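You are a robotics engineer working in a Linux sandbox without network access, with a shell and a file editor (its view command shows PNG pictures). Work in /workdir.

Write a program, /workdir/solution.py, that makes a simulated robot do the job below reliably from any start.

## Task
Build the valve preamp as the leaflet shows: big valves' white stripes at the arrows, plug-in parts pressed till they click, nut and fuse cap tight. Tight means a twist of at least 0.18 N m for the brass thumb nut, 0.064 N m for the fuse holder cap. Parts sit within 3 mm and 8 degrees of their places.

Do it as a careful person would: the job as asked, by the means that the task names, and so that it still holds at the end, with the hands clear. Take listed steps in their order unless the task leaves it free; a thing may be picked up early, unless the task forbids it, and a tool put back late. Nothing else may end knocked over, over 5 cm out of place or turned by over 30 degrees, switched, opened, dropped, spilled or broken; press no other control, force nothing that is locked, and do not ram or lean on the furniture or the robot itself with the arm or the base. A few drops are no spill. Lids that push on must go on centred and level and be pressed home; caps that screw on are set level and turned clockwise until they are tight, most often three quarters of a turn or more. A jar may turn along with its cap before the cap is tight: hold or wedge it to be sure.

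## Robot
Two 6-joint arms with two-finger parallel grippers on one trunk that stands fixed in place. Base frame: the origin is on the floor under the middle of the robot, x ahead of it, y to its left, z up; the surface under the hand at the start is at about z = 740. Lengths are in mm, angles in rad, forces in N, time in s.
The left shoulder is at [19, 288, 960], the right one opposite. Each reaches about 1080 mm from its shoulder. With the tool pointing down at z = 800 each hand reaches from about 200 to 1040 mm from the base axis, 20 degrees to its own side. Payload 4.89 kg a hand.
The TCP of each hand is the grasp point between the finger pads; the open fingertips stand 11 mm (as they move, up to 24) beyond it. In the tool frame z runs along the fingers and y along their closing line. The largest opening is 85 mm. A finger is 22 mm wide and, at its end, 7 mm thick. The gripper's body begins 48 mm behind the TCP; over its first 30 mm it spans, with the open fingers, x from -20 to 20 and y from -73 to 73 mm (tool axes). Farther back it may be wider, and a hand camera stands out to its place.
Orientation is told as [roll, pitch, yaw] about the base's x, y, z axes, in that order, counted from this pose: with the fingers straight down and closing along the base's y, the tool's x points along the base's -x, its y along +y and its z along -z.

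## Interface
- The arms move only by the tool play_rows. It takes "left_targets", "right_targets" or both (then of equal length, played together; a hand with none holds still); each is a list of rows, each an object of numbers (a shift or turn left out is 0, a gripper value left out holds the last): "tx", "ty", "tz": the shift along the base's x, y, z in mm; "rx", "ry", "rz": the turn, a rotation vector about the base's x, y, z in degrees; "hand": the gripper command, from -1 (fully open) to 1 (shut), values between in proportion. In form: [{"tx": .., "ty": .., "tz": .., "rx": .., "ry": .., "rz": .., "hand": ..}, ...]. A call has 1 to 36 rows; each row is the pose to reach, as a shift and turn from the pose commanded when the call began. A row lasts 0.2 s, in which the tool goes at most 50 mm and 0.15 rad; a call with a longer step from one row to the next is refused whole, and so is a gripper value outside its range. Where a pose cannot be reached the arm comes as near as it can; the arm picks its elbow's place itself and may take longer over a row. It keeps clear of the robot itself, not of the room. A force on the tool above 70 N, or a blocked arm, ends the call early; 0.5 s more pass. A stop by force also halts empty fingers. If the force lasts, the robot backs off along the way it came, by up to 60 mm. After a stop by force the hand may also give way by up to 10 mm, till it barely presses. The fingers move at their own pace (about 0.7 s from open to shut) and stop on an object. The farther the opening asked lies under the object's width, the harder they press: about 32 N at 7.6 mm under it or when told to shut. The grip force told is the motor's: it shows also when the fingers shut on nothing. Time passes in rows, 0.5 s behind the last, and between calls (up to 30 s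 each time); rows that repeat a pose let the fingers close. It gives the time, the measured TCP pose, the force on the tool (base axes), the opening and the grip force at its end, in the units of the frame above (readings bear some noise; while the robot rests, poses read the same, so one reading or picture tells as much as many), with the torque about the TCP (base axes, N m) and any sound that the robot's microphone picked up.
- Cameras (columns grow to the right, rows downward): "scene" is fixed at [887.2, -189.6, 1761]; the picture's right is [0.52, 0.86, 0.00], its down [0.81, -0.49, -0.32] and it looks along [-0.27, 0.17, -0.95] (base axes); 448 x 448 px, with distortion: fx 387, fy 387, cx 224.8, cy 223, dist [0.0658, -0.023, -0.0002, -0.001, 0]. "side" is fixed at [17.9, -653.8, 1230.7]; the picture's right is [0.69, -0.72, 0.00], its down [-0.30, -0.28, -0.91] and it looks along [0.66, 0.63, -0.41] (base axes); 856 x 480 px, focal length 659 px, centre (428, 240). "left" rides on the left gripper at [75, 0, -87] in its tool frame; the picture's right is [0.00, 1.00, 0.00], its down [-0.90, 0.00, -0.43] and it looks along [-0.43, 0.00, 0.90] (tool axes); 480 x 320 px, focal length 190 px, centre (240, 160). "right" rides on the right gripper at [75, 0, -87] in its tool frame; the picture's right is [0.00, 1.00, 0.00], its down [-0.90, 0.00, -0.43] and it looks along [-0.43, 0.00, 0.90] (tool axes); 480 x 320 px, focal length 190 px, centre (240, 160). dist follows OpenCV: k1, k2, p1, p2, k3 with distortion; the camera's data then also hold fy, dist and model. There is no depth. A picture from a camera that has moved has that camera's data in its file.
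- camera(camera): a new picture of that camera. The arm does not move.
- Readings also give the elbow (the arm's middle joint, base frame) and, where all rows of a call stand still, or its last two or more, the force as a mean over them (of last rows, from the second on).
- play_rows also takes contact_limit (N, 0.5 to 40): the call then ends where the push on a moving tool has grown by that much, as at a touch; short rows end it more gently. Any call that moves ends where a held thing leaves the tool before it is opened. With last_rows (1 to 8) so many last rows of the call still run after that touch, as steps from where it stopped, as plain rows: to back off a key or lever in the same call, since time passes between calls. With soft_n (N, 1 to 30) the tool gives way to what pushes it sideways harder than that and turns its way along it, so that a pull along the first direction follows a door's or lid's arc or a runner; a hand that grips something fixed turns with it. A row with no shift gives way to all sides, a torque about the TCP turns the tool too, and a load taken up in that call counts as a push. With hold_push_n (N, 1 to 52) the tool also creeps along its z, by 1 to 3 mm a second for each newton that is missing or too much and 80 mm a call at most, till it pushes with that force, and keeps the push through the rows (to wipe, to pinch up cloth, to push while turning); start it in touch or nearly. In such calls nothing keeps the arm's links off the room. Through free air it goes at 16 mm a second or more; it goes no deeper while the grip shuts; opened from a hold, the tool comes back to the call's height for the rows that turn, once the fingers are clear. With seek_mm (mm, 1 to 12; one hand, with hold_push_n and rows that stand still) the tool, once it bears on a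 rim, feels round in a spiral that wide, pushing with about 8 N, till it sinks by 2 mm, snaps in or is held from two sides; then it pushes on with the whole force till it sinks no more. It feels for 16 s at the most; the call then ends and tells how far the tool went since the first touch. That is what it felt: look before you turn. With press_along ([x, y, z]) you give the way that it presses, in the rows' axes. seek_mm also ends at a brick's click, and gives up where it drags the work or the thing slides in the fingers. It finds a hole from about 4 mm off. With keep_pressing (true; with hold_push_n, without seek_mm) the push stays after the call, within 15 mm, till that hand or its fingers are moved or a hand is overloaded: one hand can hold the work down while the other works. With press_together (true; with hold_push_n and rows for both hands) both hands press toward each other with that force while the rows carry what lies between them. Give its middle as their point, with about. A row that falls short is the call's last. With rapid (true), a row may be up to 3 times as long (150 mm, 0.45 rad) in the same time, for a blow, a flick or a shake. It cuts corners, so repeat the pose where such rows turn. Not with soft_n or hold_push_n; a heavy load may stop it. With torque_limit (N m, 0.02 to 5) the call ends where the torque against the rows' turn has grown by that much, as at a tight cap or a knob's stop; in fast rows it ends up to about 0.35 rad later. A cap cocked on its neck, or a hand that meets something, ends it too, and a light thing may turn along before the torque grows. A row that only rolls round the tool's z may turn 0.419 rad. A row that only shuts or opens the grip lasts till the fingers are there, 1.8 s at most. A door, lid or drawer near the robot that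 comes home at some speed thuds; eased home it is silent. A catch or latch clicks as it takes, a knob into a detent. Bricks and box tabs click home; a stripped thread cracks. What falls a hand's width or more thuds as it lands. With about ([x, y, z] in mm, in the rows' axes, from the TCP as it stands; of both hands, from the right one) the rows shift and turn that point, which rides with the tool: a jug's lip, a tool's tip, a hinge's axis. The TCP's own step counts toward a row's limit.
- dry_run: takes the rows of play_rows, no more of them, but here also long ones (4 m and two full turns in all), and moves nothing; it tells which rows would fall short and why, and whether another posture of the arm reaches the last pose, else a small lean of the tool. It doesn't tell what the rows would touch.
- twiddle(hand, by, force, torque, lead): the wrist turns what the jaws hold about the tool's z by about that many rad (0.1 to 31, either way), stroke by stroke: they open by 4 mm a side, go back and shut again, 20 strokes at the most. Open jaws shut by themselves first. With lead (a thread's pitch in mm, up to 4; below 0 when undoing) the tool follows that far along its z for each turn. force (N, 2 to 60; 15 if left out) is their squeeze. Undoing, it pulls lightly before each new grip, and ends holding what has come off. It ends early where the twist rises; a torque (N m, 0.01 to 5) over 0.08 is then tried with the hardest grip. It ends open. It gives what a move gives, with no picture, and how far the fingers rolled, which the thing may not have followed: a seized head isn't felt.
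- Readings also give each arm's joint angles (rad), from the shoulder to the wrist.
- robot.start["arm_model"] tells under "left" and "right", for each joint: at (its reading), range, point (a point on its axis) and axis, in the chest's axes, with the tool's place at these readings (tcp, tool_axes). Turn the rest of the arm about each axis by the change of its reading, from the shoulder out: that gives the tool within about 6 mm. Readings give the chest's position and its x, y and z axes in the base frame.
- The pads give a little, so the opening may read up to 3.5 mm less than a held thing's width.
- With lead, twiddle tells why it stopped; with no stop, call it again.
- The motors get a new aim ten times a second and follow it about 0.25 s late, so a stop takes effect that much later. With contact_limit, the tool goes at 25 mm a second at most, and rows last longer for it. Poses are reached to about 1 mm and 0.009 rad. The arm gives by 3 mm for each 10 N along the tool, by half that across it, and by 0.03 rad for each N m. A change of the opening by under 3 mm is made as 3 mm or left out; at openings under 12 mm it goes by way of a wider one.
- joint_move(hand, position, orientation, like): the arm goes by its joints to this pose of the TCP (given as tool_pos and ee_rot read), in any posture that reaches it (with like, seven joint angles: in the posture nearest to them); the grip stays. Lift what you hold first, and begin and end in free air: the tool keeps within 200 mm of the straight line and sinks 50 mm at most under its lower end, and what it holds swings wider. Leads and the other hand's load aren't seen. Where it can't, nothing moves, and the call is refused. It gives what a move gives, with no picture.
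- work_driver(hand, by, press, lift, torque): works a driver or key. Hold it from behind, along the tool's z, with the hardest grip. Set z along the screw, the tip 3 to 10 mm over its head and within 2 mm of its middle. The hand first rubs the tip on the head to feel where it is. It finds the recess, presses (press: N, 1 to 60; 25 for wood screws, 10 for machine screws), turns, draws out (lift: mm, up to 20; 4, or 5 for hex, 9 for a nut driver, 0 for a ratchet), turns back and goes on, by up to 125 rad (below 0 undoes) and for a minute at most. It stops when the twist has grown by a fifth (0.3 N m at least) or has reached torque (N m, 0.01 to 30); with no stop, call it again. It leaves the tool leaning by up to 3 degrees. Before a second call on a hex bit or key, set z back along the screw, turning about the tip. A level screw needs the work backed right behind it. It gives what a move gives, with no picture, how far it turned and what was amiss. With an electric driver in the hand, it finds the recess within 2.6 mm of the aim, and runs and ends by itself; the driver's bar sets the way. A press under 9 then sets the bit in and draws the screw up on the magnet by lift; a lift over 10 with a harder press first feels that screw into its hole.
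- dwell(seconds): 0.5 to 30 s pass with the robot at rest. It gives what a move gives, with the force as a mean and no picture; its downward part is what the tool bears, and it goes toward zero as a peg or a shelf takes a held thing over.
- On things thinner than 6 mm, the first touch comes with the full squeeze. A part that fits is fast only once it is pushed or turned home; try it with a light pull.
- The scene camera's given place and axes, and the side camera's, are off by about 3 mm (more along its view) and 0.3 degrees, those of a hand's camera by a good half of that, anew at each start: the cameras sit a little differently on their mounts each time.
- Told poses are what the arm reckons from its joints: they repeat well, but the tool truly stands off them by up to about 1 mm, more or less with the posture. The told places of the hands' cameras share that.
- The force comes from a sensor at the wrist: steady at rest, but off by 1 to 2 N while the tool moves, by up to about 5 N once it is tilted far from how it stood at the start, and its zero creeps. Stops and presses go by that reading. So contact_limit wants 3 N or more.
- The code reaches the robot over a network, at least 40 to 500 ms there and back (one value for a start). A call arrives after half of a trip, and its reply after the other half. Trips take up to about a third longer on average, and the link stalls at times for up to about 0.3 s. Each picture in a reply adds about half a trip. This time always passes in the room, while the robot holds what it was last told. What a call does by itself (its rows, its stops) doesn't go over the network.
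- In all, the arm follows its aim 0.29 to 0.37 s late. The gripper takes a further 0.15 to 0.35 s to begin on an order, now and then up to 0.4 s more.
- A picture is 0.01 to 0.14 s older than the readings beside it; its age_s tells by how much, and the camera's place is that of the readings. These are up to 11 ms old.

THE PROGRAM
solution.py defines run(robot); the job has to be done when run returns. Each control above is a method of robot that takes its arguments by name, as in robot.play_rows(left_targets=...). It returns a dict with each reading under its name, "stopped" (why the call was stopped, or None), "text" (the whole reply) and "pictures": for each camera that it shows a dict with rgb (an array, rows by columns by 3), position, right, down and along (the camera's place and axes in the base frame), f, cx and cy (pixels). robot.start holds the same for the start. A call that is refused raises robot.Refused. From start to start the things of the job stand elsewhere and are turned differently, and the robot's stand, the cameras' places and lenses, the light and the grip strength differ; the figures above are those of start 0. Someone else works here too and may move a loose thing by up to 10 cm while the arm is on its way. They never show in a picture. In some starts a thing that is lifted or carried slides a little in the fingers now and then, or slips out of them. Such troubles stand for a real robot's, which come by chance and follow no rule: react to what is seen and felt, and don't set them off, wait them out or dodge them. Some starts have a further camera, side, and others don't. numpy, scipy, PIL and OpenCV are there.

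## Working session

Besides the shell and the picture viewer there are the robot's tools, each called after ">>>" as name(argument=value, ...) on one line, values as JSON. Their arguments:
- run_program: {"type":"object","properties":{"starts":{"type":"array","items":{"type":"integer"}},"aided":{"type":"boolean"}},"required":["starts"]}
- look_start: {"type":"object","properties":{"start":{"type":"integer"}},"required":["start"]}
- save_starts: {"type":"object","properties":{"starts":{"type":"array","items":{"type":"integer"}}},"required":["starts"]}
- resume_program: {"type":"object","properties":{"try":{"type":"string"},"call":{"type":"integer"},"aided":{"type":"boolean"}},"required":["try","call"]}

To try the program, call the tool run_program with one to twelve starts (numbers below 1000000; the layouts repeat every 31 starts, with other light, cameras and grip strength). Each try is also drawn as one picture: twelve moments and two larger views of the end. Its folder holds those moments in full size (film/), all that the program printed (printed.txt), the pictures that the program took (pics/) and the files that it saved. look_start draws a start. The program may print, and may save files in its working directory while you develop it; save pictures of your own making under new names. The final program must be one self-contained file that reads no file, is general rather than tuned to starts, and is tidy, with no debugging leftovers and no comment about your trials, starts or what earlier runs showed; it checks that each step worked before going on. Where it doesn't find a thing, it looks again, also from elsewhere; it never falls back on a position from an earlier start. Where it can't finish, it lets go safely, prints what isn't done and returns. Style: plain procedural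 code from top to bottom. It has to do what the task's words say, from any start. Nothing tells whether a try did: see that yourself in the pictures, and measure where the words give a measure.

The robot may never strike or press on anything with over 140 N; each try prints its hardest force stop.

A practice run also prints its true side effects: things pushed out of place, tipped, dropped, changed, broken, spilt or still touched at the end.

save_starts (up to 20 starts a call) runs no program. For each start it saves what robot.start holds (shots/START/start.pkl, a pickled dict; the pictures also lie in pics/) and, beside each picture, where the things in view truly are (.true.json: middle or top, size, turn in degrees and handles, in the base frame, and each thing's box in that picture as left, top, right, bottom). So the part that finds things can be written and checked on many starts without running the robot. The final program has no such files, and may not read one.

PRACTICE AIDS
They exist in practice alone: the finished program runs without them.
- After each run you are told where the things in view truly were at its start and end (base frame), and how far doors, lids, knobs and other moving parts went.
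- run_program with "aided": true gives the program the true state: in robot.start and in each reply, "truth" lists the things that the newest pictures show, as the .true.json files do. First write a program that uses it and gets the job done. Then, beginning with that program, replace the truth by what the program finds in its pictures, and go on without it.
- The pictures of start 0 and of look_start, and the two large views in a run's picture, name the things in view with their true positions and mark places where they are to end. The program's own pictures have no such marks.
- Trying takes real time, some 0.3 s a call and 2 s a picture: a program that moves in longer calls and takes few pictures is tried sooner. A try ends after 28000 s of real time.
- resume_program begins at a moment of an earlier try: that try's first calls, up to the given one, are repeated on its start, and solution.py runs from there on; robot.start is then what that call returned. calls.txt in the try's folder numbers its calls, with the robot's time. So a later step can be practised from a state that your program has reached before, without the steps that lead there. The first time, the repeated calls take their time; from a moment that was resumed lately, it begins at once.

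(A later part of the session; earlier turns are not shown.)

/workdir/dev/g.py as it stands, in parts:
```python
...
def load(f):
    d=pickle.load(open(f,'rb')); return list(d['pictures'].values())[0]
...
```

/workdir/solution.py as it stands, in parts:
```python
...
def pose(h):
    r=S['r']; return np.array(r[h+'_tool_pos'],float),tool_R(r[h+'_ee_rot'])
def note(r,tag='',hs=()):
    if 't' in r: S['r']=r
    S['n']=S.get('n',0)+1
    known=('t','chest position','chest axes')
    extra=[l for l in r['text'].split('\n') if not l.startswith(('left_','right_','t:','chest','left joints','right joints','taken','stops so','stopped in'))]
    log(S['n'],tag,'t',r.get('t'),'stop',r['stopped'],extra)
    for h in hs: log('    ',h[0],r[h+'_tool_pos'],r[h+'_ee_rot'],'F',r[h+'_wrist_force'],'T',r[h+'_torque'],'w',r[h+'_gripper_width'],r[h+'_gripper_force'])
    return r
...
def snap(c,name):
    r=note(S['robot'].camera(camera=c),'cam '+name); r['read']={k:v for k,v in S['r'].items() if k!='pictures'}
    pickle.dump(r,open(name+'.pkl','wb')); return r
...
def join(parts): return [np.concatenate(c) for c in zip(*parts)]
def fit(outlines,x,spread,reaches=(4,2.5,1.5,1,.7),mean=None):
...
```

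View /workdir/tmp/z.png

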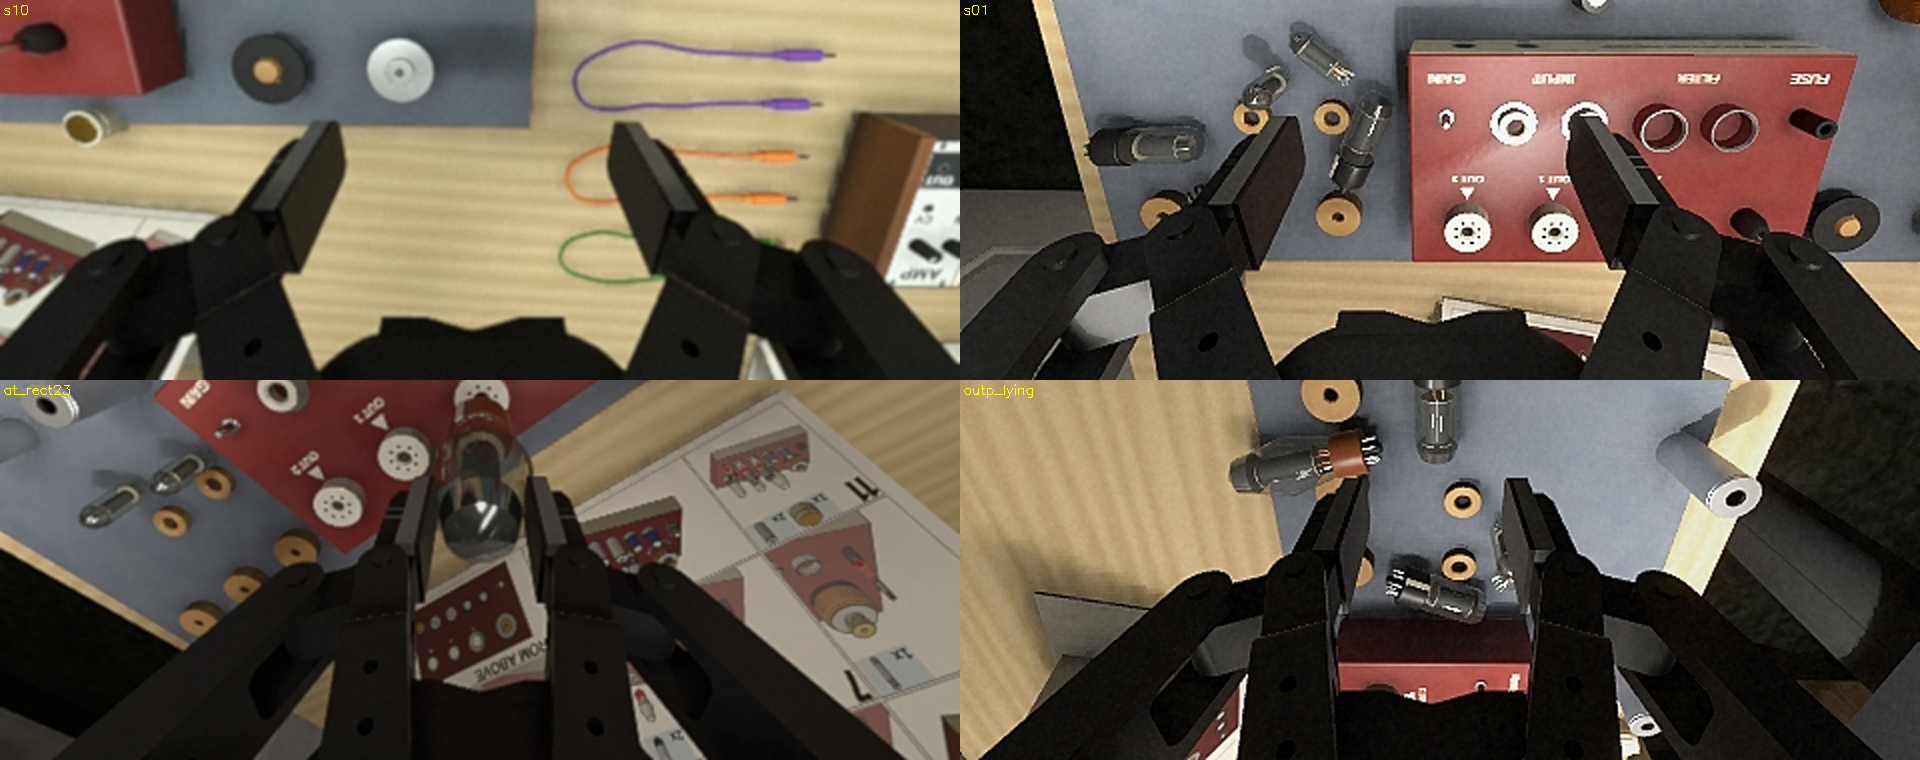

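```bash
mkdir -p /workdir/src; cd /workdir; cat > src/10_base.py <<'E'
"""Builds the valve preamp with two arms. Lengths are in mm, angles in rad, forces in N."""
from types import SimpleNamespace

import cv2
import numpy as np
from scipy.spatial import cKDTree
from scipy.spatial.transform import Rotation

HANDS = ("left", "right")
OTHER = {"left": "right", "right": "left"}
OUTWARD = {"left": 1, "right": -1}
UP = np.array([0.0, 0.0, 1.0])
TOOL_DOWN = np.diag([-1.0, 1.0, -1.0])
CAMERA_IN_TOOL = np.array([75.0, 0.0, -87.0])
FULL_OPENING = 85.0
TABLE_Z, MAT_Z, DECK_Z = 740.0, 749.0, 797.0

cell = SimpleNamespace()


# ---------------------------------------------------------------- geometry

def norm(v):
    return np.linalg.norm(v, axis=-1)


def unit(v):
    v = np.asarray(v, float)
    return v / (norm(v)[..., None] + 1e-12)


def turn(rotation_vector):
    return cv2.Rodrigues(np.asarray(rotation_vector, float))[0]


def turn_between(a, b):
    return Rotation.from_matrix(b @ a.T).as_rotvec()


def heading(angle):
    return np.array([np.cos(angle), np.sin(angle), 0.0])


def wrap(angle):
    return (angle + np.pi) % (2 * np.pi) - np.pi


def frame(z, x=(0.6, 0.8, 0.01)):
    """Axes with the given z, and with x as near to the given one as can be."""
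    z = unit(z)
    x = unit(x - z * np.dot(x, z))
    return np.column_stack([x, np.cross(z, x), z])


def placed(pose, points):
    """Points of a level thing with the pose (x, y, z, yaw), in the base frame."""
    return np.asarray(points, float) @ turn(UP * pose[3]).T + pose[:3]


def local(pose, points):
    return (points - pose[:3]) @ turn(UP * pose[3])


def lattice(*ranges):
    return np.stack(np.meshgrid(*ranges, indexing="ij"), -1).astype(float)


def box_surface(low, high, gap):
    points = lattice(*(np.linspace(a, b, int(np.ceil((b - a) / gap)) + 1) for a, b in zip(low, high))).reshape(-1, 3)
    return points[(np.isclose(points, low) | np.isclose(points, high)).any(1)]


# ---------------------------------------------------------------- the arms

def tool_pose(hand):
    angles = cell.reading[hand + "_ee_rot"]
    return np.array(cell.reading[hand + "_tool_pos"], float), Rotation.from_euler("xyz", angles).as_matrix() @ TOOL_DOWN


def opening_of(hand):
    return cell.reading[hand + "_gripper_width"]


def joints_of(hand):
    return np.delete(cell.reading[hand + "_joint angles"], 2)


def forward(hand, joints):
    """The tool's position and axes at these joint angles, and a point and the axis of each joint."""
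    model = cell.robot.start["arm_model"][hand]
    rot, shift = np.array(cell.reading["chest axes"], float).T, np.array(cell.reading["chest position"], float)
    points, axes = [], []
    for angle, i in zip(joints, (0, 1, 3, 4, 5, 6)):
        point, axis = np.array(model["point"][i]), unit(model["axis"][i])
        points.append(rot @ point + shift)
        axes.append(rot @ axis)
        rot = rot @ turn(axis * (angle - model["at"][i]))
        shift = points[-1] - rot @ point
    return rot @ model["tcp"] + shift, rot @ np.array(model["tool_axes"]).T, np.array(points), np.array(axes)


def inverse(hand, position, rot):
    """Joint angles for a tool pose with the elbow up, and whether the arm reaches it with something to spare."""
    joints = np.array([0.0, 0.3, 1.5, 1.8, np.pi / 2, 0.0])
    away = position - forward(hand, joints)[2][0]
    joints[0] = -OUTWARD[hand] * np.arctan2(away[1], away[0]) - 0.25
    twist = forward(hand, joints)[1].T @ rot
    joints[5] = -OUTWARD[hand] * np.arctan2(twist[1, 0] - twist[0, 1], twist[0, 0] + twist[1, 1])
    for _ in range(40):
        at, at_rot, points, axes = forward(hand, joints)
        error = np.r_[(position - at) / 300, turn_between(at_rot, rot)]
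        if norm(error) < 1e-4:
            break
        jacobian = np.hstack([np.cross(axes, at - points) / 300, axes]).T
        step = jacobian.T @ np.linalg.solve(jacobian @ jacobian.T + 1e-3 * np.eye(6), error)
        joints += step / max(1, np.abs(step).max() / 0.4)
    joints[5] = wrap(joints[5])
    low, high = np.delete(cell.robot.start["arm_model"][hand]["range"], 2, 0).T
    spare = np.array([0.1, 0.1, 0.25, 0.1, 0.1, 0.03])
    return joints, norm(error) < 1e-3 and (joints > low + spare).all() and (joints < high - spare).all()


def as_row(shift=(0, 0, 0), rotation=(0, 0, 0), opening=None):
    row = dict(zip(("tx", "ty", "tz", "rx", "ry", "rz"), map(float, np.r_[shift, np.degrees(rotation)])))
    if opening is not None:
        row["hand"] = float(np.clip(1 - 2 * opening / FULL_OPENING, -1, 1))
    return row


def play(rows, **options):
    cell.reading = cell.robot.play_rows(**{hand + "_targets": rows[hand] for hand in rows}, **options)
    return cell.reading["stopped"]


def way_to(hand, position, rot):
    """The tool's pose along a straight way, turning in the direction that the wrist's range allows."""
    start, start_rot = tool_pose(hand)
    rotation = turn_between(start_rot, rot)
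    first = joints_of(hand)
    last = inverse(hand, position, rot)[0] if norm(rotation) > 0.15 else None

    def pose_at(share):
        if last is None or share >= 1:
            return start + (position - start) * share, turn(rotation * share) @ start_rot
        return start + (position - start) * share, forward(hand, first + (last - first) * share)[1]
    return pose_at


def rows_to(targets, opening=None, pace=1.0):
    ways = {hand: way_to(hand, np.asarray(position, float), rot) for hand, (position, rot) in targets.items()}
    count = 1
    for way in ways.values():
        poses = [way(share) for share in np.linspace(0, 1, 9)]
        steps = [max(norm(b[0] - a[0]) / 60, norm(turn_between(a[1], b[1])) / 0.3) for a, b in zip(poses, poses[1:])]
        count = min(34, max(count, int(np.ceil(8 * max(steps) / pace))))
    shares = list(np.arange(1, count + 1) / count) + [1.0]
    rows = {}
    for hand, way in ways.items():
        start, start_rot = tool_pose(hand)
        rows[hand] = [as_row(at - start, turn_between(start_rot, rot), opening) for at, rot in map(way, shares)]
    return rows


def move(targets, opening=None, pace=1.0):
    """Take one or both hands straight to their poses through free air; tell whether they got there."""
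    play(rows_to(targets, opening, pace), rapid=True)
    return all(norm(tool_pose(hand)[0] - position) < 5 and norm(turn_between(tool_pose(hand)[1], rot)) < 0.05
               for hand, (position, rot) in targets.items())


def park(hand):
    position, rot = tool_pose(hand)
    goal = np.array([430.0, 520.0 * OUTWARD[hand], 1060.0])
    if norm(position - goal) > 20:
        if position[2] < 980:
            move({hand: (np.r_[position[:2], 1000], rot)})
        move({hand: (goal, TOOL_DOWN)})


# ---------------------------------------------------------------- the gripper's shape

def fingertip(opening):
    """How far the fingertips stand beyond the TCP at this opening."""
    return np.sqrt(57.5 ** 2 - (opening / 2 - 5.7) ** 2) - 33


def finger_links(opening):
    """Pads and links as bars: both ends (y, z), half the thickness and half the width (x)."""
    side, tip = opening / 2, fingertip(opening)
    swing = np.arcsin((side - 5.7) / 57.5) - 0.7
    inner, outer = (side + 7.5, tip - 45), (side + 25, tip - 51.5)
    elbow = (30.6 + 31.7 * np.cos(swing + 0.12), -83.5 - 31.7 * np.sin(swing + 0.12))
    bars = [((side + 3.6, tip), (side + 3.6, tip - 38), 3.6, 11), ((side + 7, tip - 18), (side + 14, tip - 46), 4, 8),
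            ((side + 2, tip - 43), (side + 31, tip - 51), 6, 13.5), ((12.7, -77), inner, 6, 19.5),
            (elbow, outer, 6, 13.5), ((0, -48), (0, -80), 22, 20)]
    return [((s * a[0], a[1]), (s * b[0], b[1]), thick, wide) for a, b, thick, wide in bars for s in (-1, 1)]


def bar_surface(a, b, thick, wide, gap):
    along = np.r_[0, np.subtract(b, a)]
    points = box_surface((-wide, -thick, 0), (wide, thick, norm(along)), gap)
    return points @ frame(along, (1, 0, 0)).T + np.r_[0, a]
E
cat > src/20_pictures.py <<'E'


# ---------------------------------------------------------------- pictures

def make_view(picture, hand=None):
    """A picture with its camera, its edge strengths and the pixels that the hand's own fingers leave free."""
    image = cv2.GaussianBlur(picture["rgb"].astype(np.float32), (0, 0), 0.7)
    level = cv2.GaussianBlur(image.mean(2), (0, 0), 6) + 25
    dx, dy = cv2.Scharr(image, cv2.CV_32F, 1, 0) / 32, cv2.Scharr(image, cv2.CV_32F, 0, 1) / 32
    xx, xy, yy = ((a * b).mean(2) / level ** 2 for a, b in ((dx, dx), (dx, dy), (dy, dy)))
    told = np.array(picture["position"], float), np.array([picture[k] for k in ("right", "down", "along")], float)
    view = dict(image=image, edges=np.dstack([xx - yy, 2 * xy, xx + yy]), told=told, eye=told[0], axes=told[1],
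                focal=picture["f"], centre=np.array([picture["cx"], picture["cy"]]) - 0.5, hand=hand,
                free=np.ones(level.shape, np.float32))
    if hand:
        view = remount(view, cell.mount[hand])
        hide_fingers(view, hand)
    return view


def look(hand):
    return make_view(cell.robot.camera(camera=hand)["pictures"][hand], hand)


def remount(view, mount):
    """The view with its camera shifted and turned on its mount by these six small amounts."""
    eye, axes = view["told"]
    return dict(view, eye=eye + mount[:3] @ axes, axes=turn(mount[3:]) @ axes)


def project(view, points):
    ahead = (points - view["eye"]) @ view["axes"].T
    return view["centre"] + view["focal"] * ahead[..., :2] / np.maximum(ahead[..., 2:], 1)


def sample(image, pixels, how=cv2.INTER_LINEAR):
    return cv2.remap(image, np.clip(pixels, -9, 9999).astype(np.float32), None, how)


def paint(image, view, points, value):
    """Fill the convex outline of these points."""
    pixels = np.clip(project(view, points), -2000, 2000)
    cv2.fillConvexPoly(image, cv2.convexHull(np.round(pixels * 8).astype(np.int32)), value, shift=3)


def hide_fingers(view, hand):
    position, rot = tool_pose(hand)
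    for a, b, thick, wide in finger_links(opening_of(hand)):
        paint(view["free"], view, bar_surface(a, b, thick + 1, wide + 1, 99) @ rot.T + position, 0)
    if view["hand"] == hand:
        view["free"] = cv2.erode(view["free"], np.ones((5, 5)))
        view["free"][283:] = 0


def circle(middle, radius, count):
    """Edge points of a level circle, their directions and their weights."""
    outward = np.array([heading(a) for a in np.arange(count) * 2 * np.pi / count])
    return middle + radius * outward, np.cross(UP, outward), np.ones(count)


def line(a, b, count):
    a, b = np.asarray(a, float), np.asarray(b, float)
    return a + np.outer((np.arange(count) + 0.5) / count, b - a), np.tile(unit(b - a), (count, 1)), np.ones(count)


def rectangle(half_length, half_width, z, gap):
    corners = np.array([[-1, -1, 1], [1, -1, 1], [1, 1, 1], [-1, 1, 1]]) * [half_length, half_width, z]
    return [line(a, b, int(norm(b - a) / gap)) for a, b in zip(corners, np.roll(corners, 1, 0))]


def joined(edges):
    return [np.concatenate(column) for column in zip(*edges)]


def edges_near(view, points, directions, reach):
    """For each model edge point: its pixel, its normal, and the offsets and strengths of picture edges along that."""
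    pixels = project(view, points)
    normals = unit(project(view, points + 0.1 * directions) - pixels)[:, ::-1] * [1, -1]
    span = np.ceil(2 * reach + 1)
    offsets = np.arange(-span, span + 0.1, 0.5)
    tensor = sample(view["edges"], pixels[:, None] + offsets[:, None] * normals[:, None], cv2.INTER_CUBIC)
    nx, ny = normals[:, :1], normals[:, 1:]
    slope = np.sqrt(np.maximum(tensor[..., 0] * (nx ** 2 - ny ** 2) + tensor[..., 1] * 2 * nx * ny, 0))
    before, here, after = slope[:, :-2], slope[:, 1:-1], slope[:, 2:]
    peak = (here > before) & (here >= after)
    places = offsets[1:-1] + peak * 0.25 * (before - after) / np.minimum(before - 2 * here + after, -1e-9)
    aligned = np.clip(here ** 2 / (np.abs(tensor[:, 1:-1, 2]) + 1e-6), 0, 1)
    return pixels, normals, places, peak * here ** 2 / (here ** 2 + 0.04 ** 2) * aligned ** 2


def fit_edges(model, guess, spread, reaches=(4, 2.5, 1.5, 1, 0.7)):
    """Adjust some numbers until a model's edges lie on those in the pictures.

    model(numbers) lists (view, points, directions, weights). Gives the numbers and the share of edges that were found.
    """
    numbers, spread = np.array(guess, float), np.array(spread, float)
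    nudges = np.minimum(spread, 1) * 0.01
    for reach in reaches:
        nudged = [model(numbers + nudge) for nudge in np.diag(nudges)]
        columns = []
        for i, (view, points, directions, weights) in enumerate(model(numbers)):
            pixels, normals, places, strengths = edges_near(view, points, directions, reach)
            slopes = np.stack([((project(*other[i][:2]) - pixels) * normals).sum(1) for other in nudged], 1) / nudges
            columns.append((slopes, places, strengths, weights * sample(view["free"], pixels[None])[0]))
        slopes, places, strengths, weights = joined(columns)
        step = np.zeros(len(numbers))
        for _ in range(4):
            pull = strengths * np.exp(-0.5 * ((places - (slopes @ step)[:, None]) / reach) ** 2)
            total = pull.sum(1)
            weighted = slopes.T * weights * total / (total + 0.15) / max(reach, 1) ** 2
            step = np.linalg.solve(weighted @ slopes + np.diag(spread ** -2),
                                   weighted @ ((pull * places).sum(1) / (total + 1e-9)) + (guess - numbers) / spread ** 2)
        numbers += step
    found = (strengths * np.exp(-0.5 * ((places - (slopes @ step)[:, None]) / 0.7) ** 2)).max(1)
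    return numbers, found @ weights / (weights.sum() + 1)
E
cat > src/30_bench.py <<'E'


# ---------------------------------------------------------------- chassis and mat

CHASSIS_HALF, MAT_HALF = (150.0, 85.0), (420.0, 140.0)
SITES = dict(bolt=(-100, 43), rect=(-20, 45), out1=(45, 45), out2=(108, 45), filter1=(-68, -35), filter2=(-21, -35),
             input1=(28, -35), input2=(77, -35), fuse=(-120, -40), gain=(124, -40))
SOCKET_RIMS = [(("rect", "out1", "out2"), 11, 16.5), (("rect", "out1", "out2"), 10.3, 4.2),
               (("filter1", "filter2"), 10.3, 15.7), (("input1", "input2"), 7.4, 11.8), (("input1", "input2"), 6.4, 6.2)]
CHASSIS_EDGES = joined(rectangle(149.6, 84.6, -3, 7.5) + [
    circle(np.r_[SITES[site], height], radius, int(1.5 * radius)) for sites, height, radius in SOCKET_RIMS for site in sites])
MAT_EDGES = joined(rectangle(*MAT_HALF, 0, 15))


def redness(image):
    return np.clip((image[..., 0] / (image[..., 1:].max(-1) + 8) - 1.35) * 5, -1, 1)


def blueness(image):
    return np.clip((image[..., 2] / (image[..., 0] + 8) - 0.85) * 6, -1, 1) * (image[..., 2] > 40)


def find_rectangle(views, colour, z, half, gap):
    """Pose of the level rectangle at height z that has this colour inside and not around it."""
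    steps = np.arange(-800, 800, gap)
    ground = lattice(steps + 600, steps, [z])[:, :, 0]
    votes, seen = np.zeros((2,) + ground.shape[:2], np.float32)
    for view in views:
        pixels = project(view, ground)
        votes += sample(colour(view["image"]) * view["free"], pixels)
        seen += sample(view["free"], pixels)
    votes /= seen + 0.3
    best, middle = (-np.inf, None), (len(steps) / 2,) * 2
    inner, outer = (tuple(int((h + rim) / gap) * 2 + 1 for h in half[::-1]) for rim in (0, 25))
    for degrees in np.arange(-180, 0, 2.0):
        turned = cv2.warpAffine(votes, cv2.getRotationMatrix2D(middle, -degrees, 1), votes.shape)
        score = 2 * cv2.boxFilter(turned, -1, inner, normalize=False) - cv2.boxFilter(turned, -1, outer, normalize=False)
        i, j = np.unravel_index(score.argmax(), score.shape)
        if score[i, j] > best[0]:
            yaw = np.radians(degrees)
            best = score[i, j], np.r_[placed(np.array([600, 0, z, yaw]), [steps[i], steps[j], 0]), yaw]
    return best[1]


def edges_at(edges, pose):
    return placed(pose, edges[0]), edges[1] @ turn(UP * pose[3]).T, edges[2]


def fit_chassis(views, hand=None):
    """Find the chassis anew in these views, and with it how this hand's camera sits on its mount."""
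    rough = find_rectangle(views, redness, DECK_Z, CHASSIS_HALF, 4)
    mount = cell.mount[views[0]["hand"]]
    spread = np.r_[4, 4, 1, 0.03, np.array([2, 2, 2, 0.005, 0.005, 0.005]) * (1 if hand else 0.01)]
    fits = [fit_edges(lambda x: [(remount(view, x[4:]), *edges_at(CHASSIS_EDGES, x[:4])) for view in views],
                      np.r_[rough + [0, 0, 0, flip], mount], spread, (6, 4, 2.5, 1.5, 1, 0.7)) for flip in (0, np.pi)]
    numbers, found = max(fits, key=lambda fit: fit[1])
    if found > 0.35:
        cell.chassis = numbers[:4]
        cell.mount[views[0]["hand"]] = numbers[4:]
    return found > 0.35
E
cat > build.py <<'E'
import glob,sys
src=''.join(open(f).read() for f in sorted(glob.glob('/workdir/src/*.py')))
open('/workdir/dev/sol.py','w').write(src)
if len(sys.argv)>1:
    open('/workdir/solution.py','w').write(src+''.join(open(f).read() for f in sys.argv[1:] if f!='final'))
E
cat > dev/off.py <<'E'
import sys,pickle,json,time,glob,os; sys.path.insert(0,'/workdir/dev')
os.system('python3 /workdir/build.py')
import sol; from sol import *
def boot(start):
    cell.robot=SimpleNamespace(start=start); cell.reading=start; cell.mount={h:np.zeros(6) for h in HANDS}
def truth0(s):
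    out={}
    for f in glob.glob('/workdir/shots/%d/pics/*.true.json'%s):
        for t in json.load(open(f))['things']: out[(t['name'],tuple(t['centre']))]=t
    return list(out.values())
def save(name,im): cv2.imwrite('/workdir/tmp/'+name,np.clip(im,0,255).astype(np.uint8)[...,::-1] if im.ndim==3 else np.clip(im,0,255).astype(np.uint8))
def tile(ims,cols):
    ims=list(ims)
    while len(ims)%cols: ims.append(ims[0]*0)
    return np.vstack([np.hstack(ims[i:i+cols]) for i in range(0,len(ims),cols)])
E
cat > dev/t2.py <<'E'
from off import *
ims=[]
for f in ['runs/005_start3/s10.pkl','runs/005_start0/s01.pkl','runs/008_start23/at_rect23.pkl','runs/008_start0/outp_lying.pkl','runs/008_start23/rect_1.pkl','runs/008_start23/rect_3.pkl']:
    d=pickle.load(open(f,'rb')); boot(d['read']); h=list(d['pictures'])[0]; v=make_view(d['pictures'][h],h)
    if 'rect_' in f: hide_fingers(v,OTHER[h])
    im=cv2.resize(v['image']**.6*9.5,None,fx=2,fy=2); e=cv2.Canny(cv2.resize(v['free']*255,None,fx=2,fy=2).astype(np.uint8),50,100); im[e>0]=(255,0,0); ims.append(im[200:])
save('z.png',tile(ims,2))
for s in range(31):
    st=pickle.load(open('shots/%d/start.pkl'%s,'rb')); boot(st)
    V=[make_view(p,c if c in HANDS else None) for c,p in st['pictures'].items() if c!='side']
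    T=truth0(s); c=[t for t in T if t['name']=='preamp chassis'][0]; pad=[t for t in T if t['name'].startswith('rubber')][0]
    t0=time.time(); ch=find_rectangle(V,redness,DECK_Z,CHASSIS_HALF,5); m=find_rectangle(V,blueness,MAT_Z,MAT_HALF,8)
    print(s,(ch[:2]-c['centre'][:2]).round(),round((np.degrees(ch[3])-c['yaw']+90)%180-90),'| mat',local(m,np.array(pad['centre'])).round()[:2],round(np.degrees(m[3])-pad['yaw']),round(time.time()-t0,2))
E
python3 dev/t2.py
```

```text
Traceback (most recent call last):
  File "/workdir/dev/t2.py", line 4, in <module>
    d=pickle.load(open(f,'rb')); boot(d['read']); h=list(d['pictures'])[0]; v=make_view(d['pictures'][h],h)
                                      ~^^^^^^^^
KeyError: 'read'
```

View /workdir/tmp/z.png

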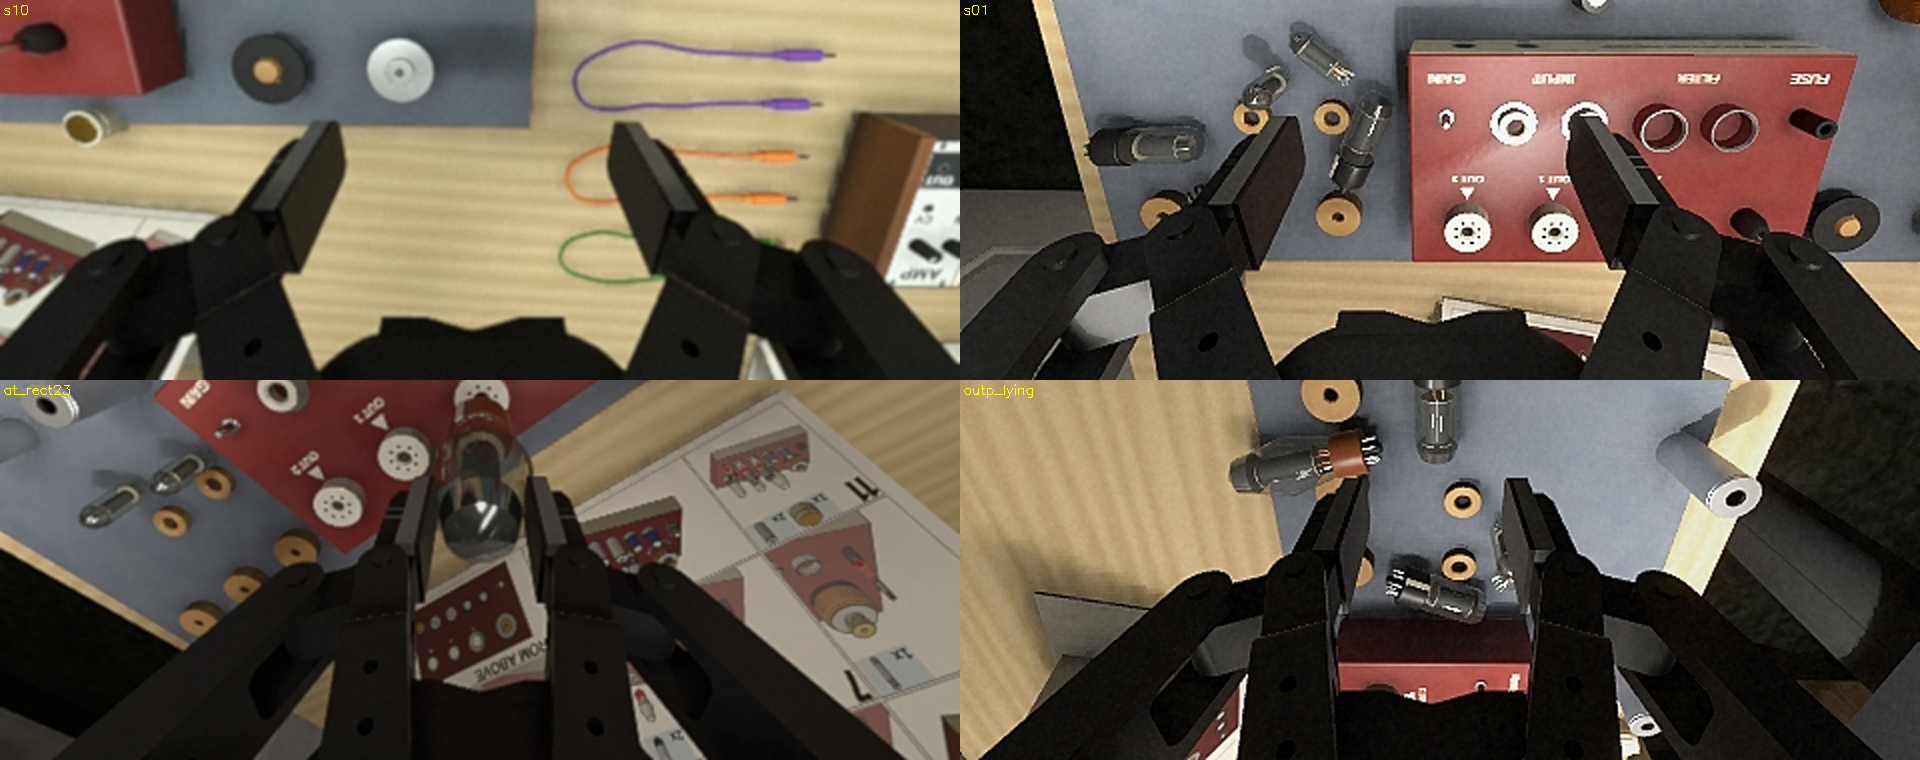

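```bash
cd /workdir; sed -i "s#'runs/005_start3/s10.pkl','runs/005_start0/s01.pkl'#'runs/008_start3/cal_right0.pkl','runs/008_start0/cal_left0.pkl'#" dev/t2.py; python3 dev/t2.py
```

```text
0 [ 1. -5.] -1 | mat [889. 528.] 87 0.16
1 [ 0. -5.] 0 | mat [-862.  -19.] -18 0.17
2 [-2. -1.] 1 | mat [-220.  139.] -1 0.17
3 [  0. -10.] 0 | mat [-220.  142.] 0 0.17
4 [-2. -3.] 1 | mat [-219.  140.] 1 0.16
5 [6. 4.] 1 | mat [-216.  138.] 1 0.18
6 [-1. -1.] 0 | mat [-675. -418.] -72 0.16
7 [ 3. -5.] 1 | mat [-223.  133.] -1 0.16
8 [0. 2.] 1 | mat [-223.  143.] -1 0.17
9 [ 0. -0.] 0 | mat [-224.  134.] 0 0.17
10 [ 2. -1.] 0 | mat [-222.  132.] 0 0.16
11 [ 5. -1.] 0 | mat [-228.  132.] 0 0.13
12 [-1.  1.] -1 | mat [-247.  159.] -11 0.13
13 [-3.  3.] -1 | mat [-220.  132.] 0 0.15
14 [1. 0.] 1 | mat [-228.  136.] -1 0.13
15 [  0. -10.] 0 | mat [-222.  132.] 0 0.14
16 [ 3. -4.] -1 | mat [-222.  132.] -1 0.14
17 [ 0. -4.] 0 | mat [-219.  138.] 0 0.16
18 [-1. -4.] 0 | mat [-365.   74.] -90 0.17
19 [-1. -1.] -1 | mat [-218.  136.] 0 0.18
20 [2. 1.] 0 | mat [-219.  132.] 0 0.17
21 [-1. -1.] 1 | mat [-225.  140.] -2 0.18
22 [-2. -5.] -1 | mat [479.  19.] 54 0.17
23 [-1. -1.] 1 | mat [757.  87.] 83 0.18
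24 [3. 3.] 0 | mat [-220.  137.] 0 0.18
25 [-3. -5.] 1 | mat [-221.  134.] -1 0.18
26 [ 0. -0.] 0 | mat [788. 325.] 76 0.18
27 [-1.  1.] -2 | mat [-226.  133.] -2 0.18
28 [ 0. -5.] 0 | mat [433. -10.] 60 0.18
29 [ 0. -5.] 0 | mat [-751. -203.] -46 0.16
30 [ 0. -5.] -1 | mat [-221.  136.] -1 0.13
```

View /workdir/tmp/z.png

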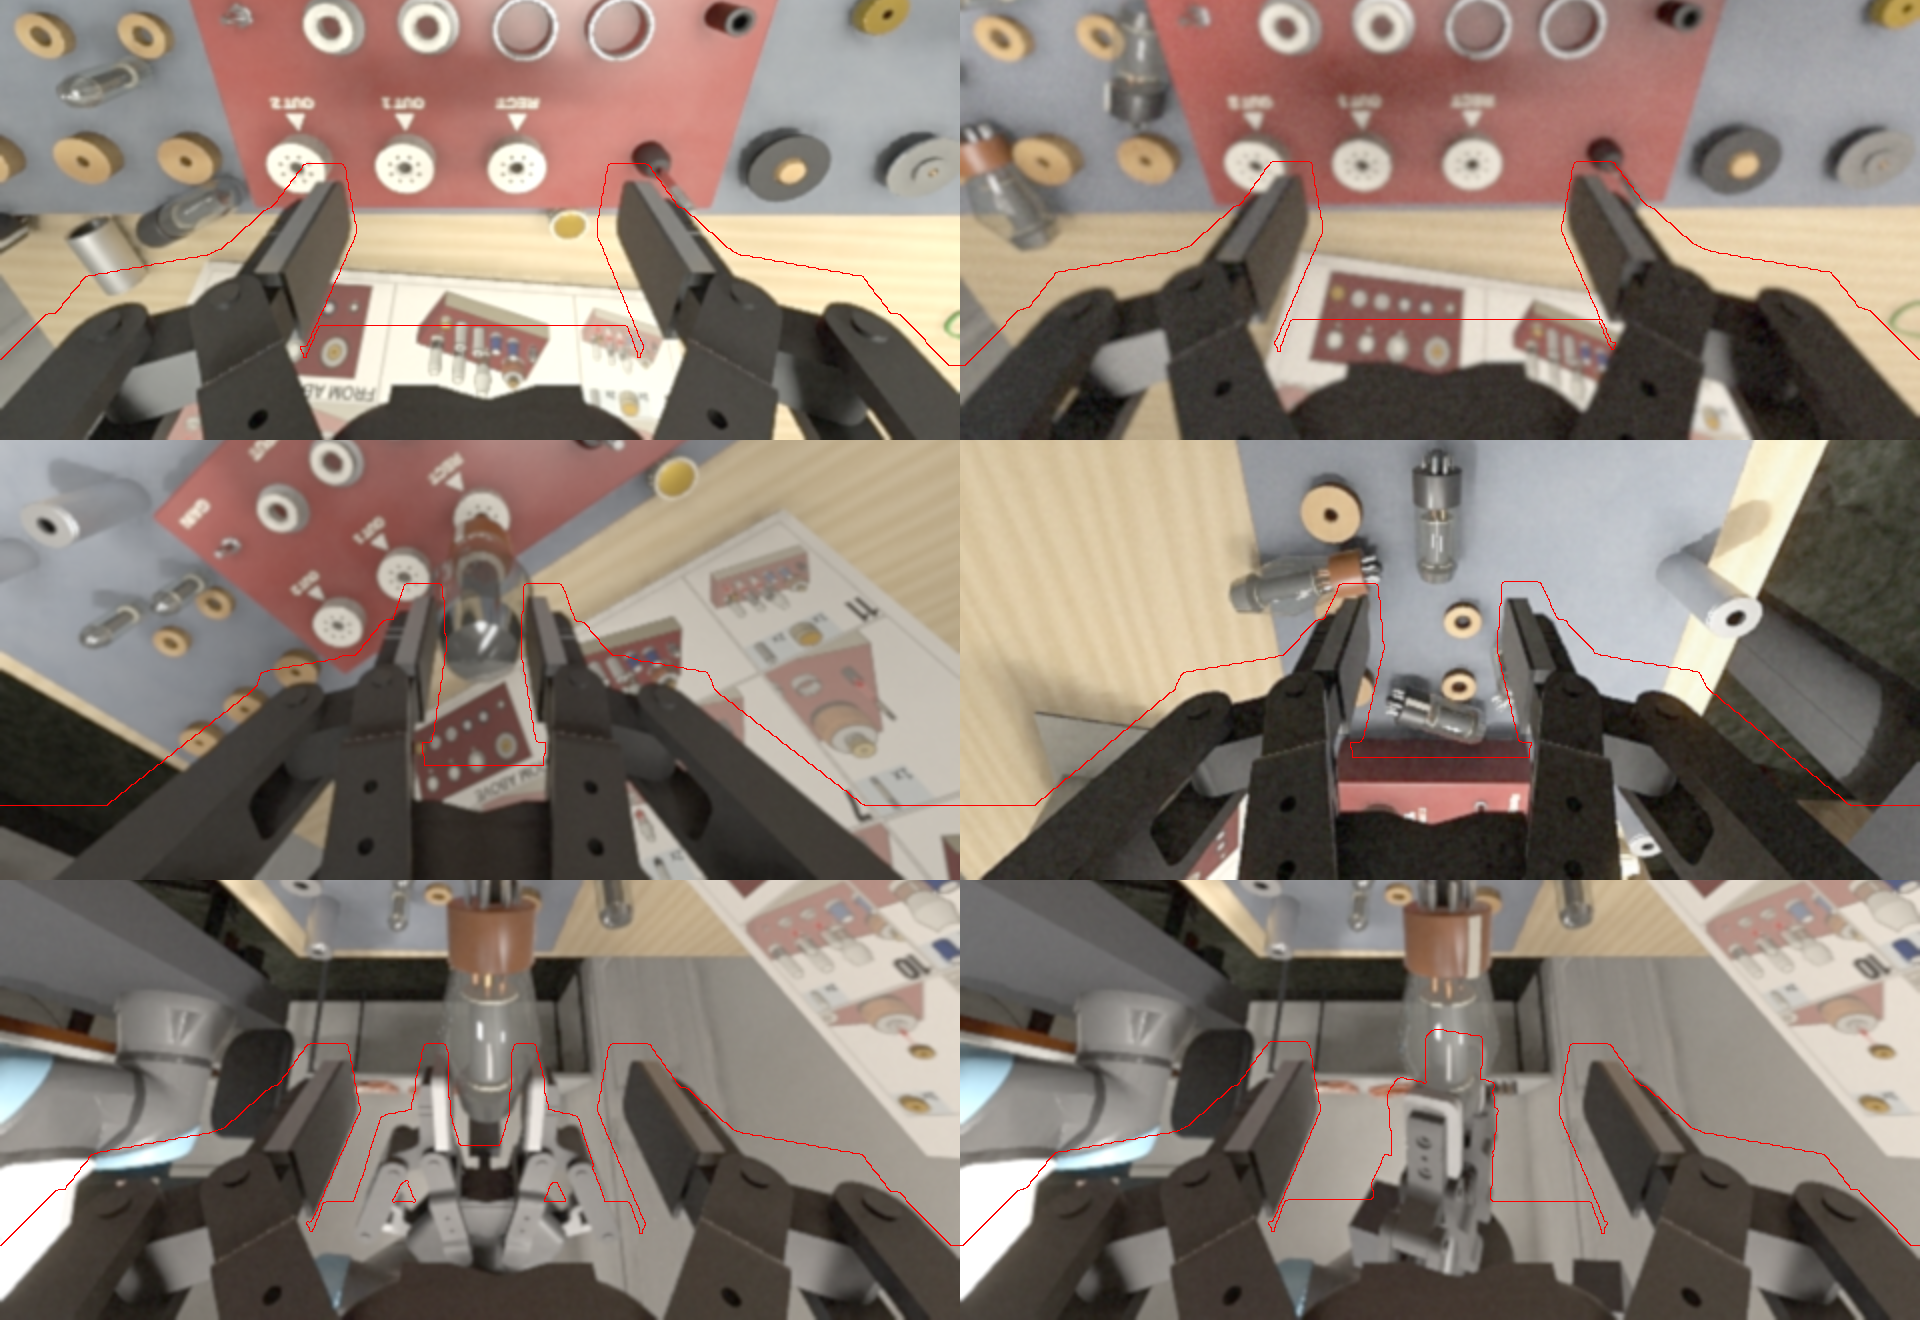

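```bash
cd /workdir; python3 - <<'E'
import re
s=open('src/30_bench.py').read()
s=s.replace('''def find_rectangle(views, colour, z, half, gap):
    """Pose of the level rectangle at height z that has this colour inside and not around it."""
    steps = np.arange(-800, 800, gap)
    ground = lattice(steps + 600, steps, [z])[:, :, 0]''','''def find_rectangle(views, colour, half, near, within, gap):
    """Pose of the level rectangle near a point, and at its height, that has this colour inside and not around it."""
    steps = np.arange(-within - half[0] - 40, within + half[0] + 40, gap)
    ground = lattice(steps, steps, [0])[:, :, 0] + near
    too_far = norm(ground - near) > within''')
s=s.replace('''        i, j = np.unravel_index(score.argmax(), score.shape)''','''        score[too_far] = -np.inf
        i, j = np.unravel_index(score.argmax(), score.shape)''')
s=s.replace("placed(np.array([600, 0, z, yaw]),","placed(np.r_[near, yaw],")
s=s.replace("find_rectangle(views, redness, DECK_Z, CHASSIS_HALF, 4)","find_rectangle(views, redness, CHASSIS_HALF, np.r_[cell.chassis[:2], DECK_Z], 200, 3)")
s=s.replace("middle = (-np.inf, None), (len(steps) / 2,) * 2","middle = (-np.inf, None), (-steps[0] / gap,) * 2")
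s=s.replace("(image[..., 2] / (image[..., 0] + 8) - 0.85) * 6, -1, 1) * (image[..., 2] > 40)","(image[..., 2] / (image[..., 0] + 8) - 0.92) * 6, -1, 1) * (image[..., 2] > 40)")
open('src/30_bench.py','w').write(s)
s=open('src/10_base.py').read()
s=s.replace("(elbow, outer, 6, 13.5), ((0, -48), (0, -80), 22, 20)]","(elbow, outer, 6, 13.5)]")
open('src/10_base.py','w').write(s)
E
cat > dev/t2.py <<'E'
from off import *
for s in range(31):
    st=pickle.load(open('shots/%d/start.pkl'%s,'rb')); boot(st)
    V=[make_view(p,c if c in HANDS else None) for c,p in st['pictures'].items() if c!='side']
    T=truth0(s); c=[t for t in T if t['name']=='preamp chassis'][0]; pad=[t for t in T if t['name'].startswith('rubber')][0]
    t0=time.time(); ch=find_rectangle(V,redness,CHASSIS_HALF,np.array([600,0,DECK_Z]),450,5); m=find_rectangle(V,blueness,MAT_HALF,np.r_[ch[:2],MAT_Z],200,8)
    print(s,(ch[:2]-c['centre'][:2]).round(),round((np.degrees(ch[3])-c['yaw']+90)%180-90),'| mat',local(m,np.array(pad['centre'])).round()[:2],round(np.degrees(m[3])-pad['yaw']),local(m,ch[:3]).round()[:2],round(time.time()-t0,2))
E
python3 dev/t2.py
```

```text
0 [ 1. -5.] -1 | mat [-222.  139.] -1 [ 4. 68.] 0.17
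1 [ 0. -5.] 0 | mat [-34. 402.] 46 [ 68. 188.] 0.16
2 [-2. -1.] 1 | mat [-228.  139.] -1 [-4. 68.] 0.17
3 [  0. -10.] 0 | mat [-218.  135.] 0 [12. 60.] 0.16
4 [-2. -3.] 1 | mat [-226.  139.] 1 [-4. 60.] 0.16
5 [6. 4.] 1 | mat [-219.  131.] 1 [-4. 60.] 0.17
6 [-1. -1.] 0 | mat [-217.  146.] 0 [ 4. 68.] 0.16
7 [ 3. -5.] 1 | mat [-220.  136.] 1 [ 4. 60.] 0.17
8 [0. 2.] 1 | mat [-223.  139.] -1 [-4. 68.] 0.17
9 [ 0. -0.] 0 | mat [-224.  135.] 0 [-4. 60.] 0.16
10 [ 2. -1.] 0 | mat [-224.  134.] 0 [ 20. 108.] 0.16
11 [ 5. -1.] 0 | mat [-226.  128.] 0 [-4. 60.] 0.17
12 [-1.  1.] -1 | mat [-224.  134.] -1 [-4. 60.] 0.17
13 [-3.  3.] -1 | mat [-221.  136.] 0 [-20.  84.] 0.16
14 [1. 0.] 1 | mat [-227.  137.] -1 [-4. 68.] 0.17
15 [  0. -10.] 0 | mat [-226.  135.] 0 [ 4. 60.] 0.16
16 [ 3. -4.] -1 | mat [-222.  127.] -1 [ 4. 60.] 0.17
17 [ 0. -4.] 0 | mat [-217.  135.] 0 [-12.  84.] 0.17
18 [-1. -4.] 0 | mat [-222.  146.] -2 [ 4. 76.] 0.17
19 [-1. -1.] -1 | mat [-217.  141.] 0 [-12. 116.] 0.17
20 [2. 1.] 0 | mat [-219.  134.] 0 [20. 68.] 0.17
21 [-1. -1.] 1 | mat [-224.  138.] -2 [ 20. 100.] 0.16
22 [-2. -5.] -1 | mat [-49. 267.] 14 [156. 124.] 0.17
23 [-1. -1.] 1 | mat [-218.  133.] -1 [ 4. 60.] 0.17
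24 [3. 3.] 0 | mat [-213.  131.] 0 [ 4. 60.] 0.16
25 [-3. -5.] 1 | mat [-222.  134.] -1 [ 4. 60.] 0.16
26 [ 0. -0.] 0 | mat [-216.  135.] 0 [ 4. 60.] 0.16
27 [-1.  1.] -2 | mat [-225.  137.] -2 [-4. 68.] 0.17
28 [ 0. -5.] 0 | mat [-221.  135.] 0 [ 4. 60.] 0.17
29 [ 0. -5.] 0 | mat [-221.  135.] 0 [ 4. 60.] 0.14
30 [ 0. -5.] -1 | mat [-222.  140.] -1 [ 4. 68.] 0.11
```

```bash
cd /workdir; cat > dev/t3.py <<'E'
from off import *
ims=[]
for s in (3,19):
    st=pickle.load(open('runs/005_start%d/start.pkl'%s,'rb')); boot(st)
    pad=[t for t in st['truth'] if t['name'].startswith('rubber')][0]; yaw=np.radians(pad['yaw'])
    o=np.r_[pad['centre'][:2],749,yaw]; o[:3]=placed(o,[220,-135,0])
    G=placed(o,lattice(np.arange(-520,520,.7),np.arange(260,-260,-.7),[0])[:,:,0].transpose(1,0,2))
    A=[]
    for k in range(18):
        p=list(pickle.load(open('runs/005_start%d/s%02d.pkl'%(s,k),'rb'))['pictures'].values())[0]; v=make_view(p); v['free'][185:]=0
        uv=project(v,G); a=sample(v['image'],uv); a[sample(v['free'],uv)<.99]=np.nan; A.append(a)
    im=np.nan_to_num(np.nanmedian(A,0)).copy()
    for u in range(-500,501,50): x=int((u+520)/.7); cv2.line(im,(x,0),(x,742),(0,255,0)); cv2.putText(im,str(u),(x,12),0,.4,(255,255,0))
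    for u in range(-250,251,50): y=int((260-u)/.7); cv2.line(im,(0,y),(1500,y),(0,255,0)); cv2.putText(im,str(u),(0,y),0,.4,(255,255,0))
    ims.append(im)
save('z.png',tile(ims,1))
save('z2.png',tile([pickle.load(open('shots/%d/start.pkl'%s,'rb'))['pictures']['scene']['rgb'] for s in (1,22,2)],3))
E
python3 dev/t3.py 2>&1 | grep -v -i warn
```

```text
  im=np.nan_to_num(np.nanmedian(A,0)).copy()
```

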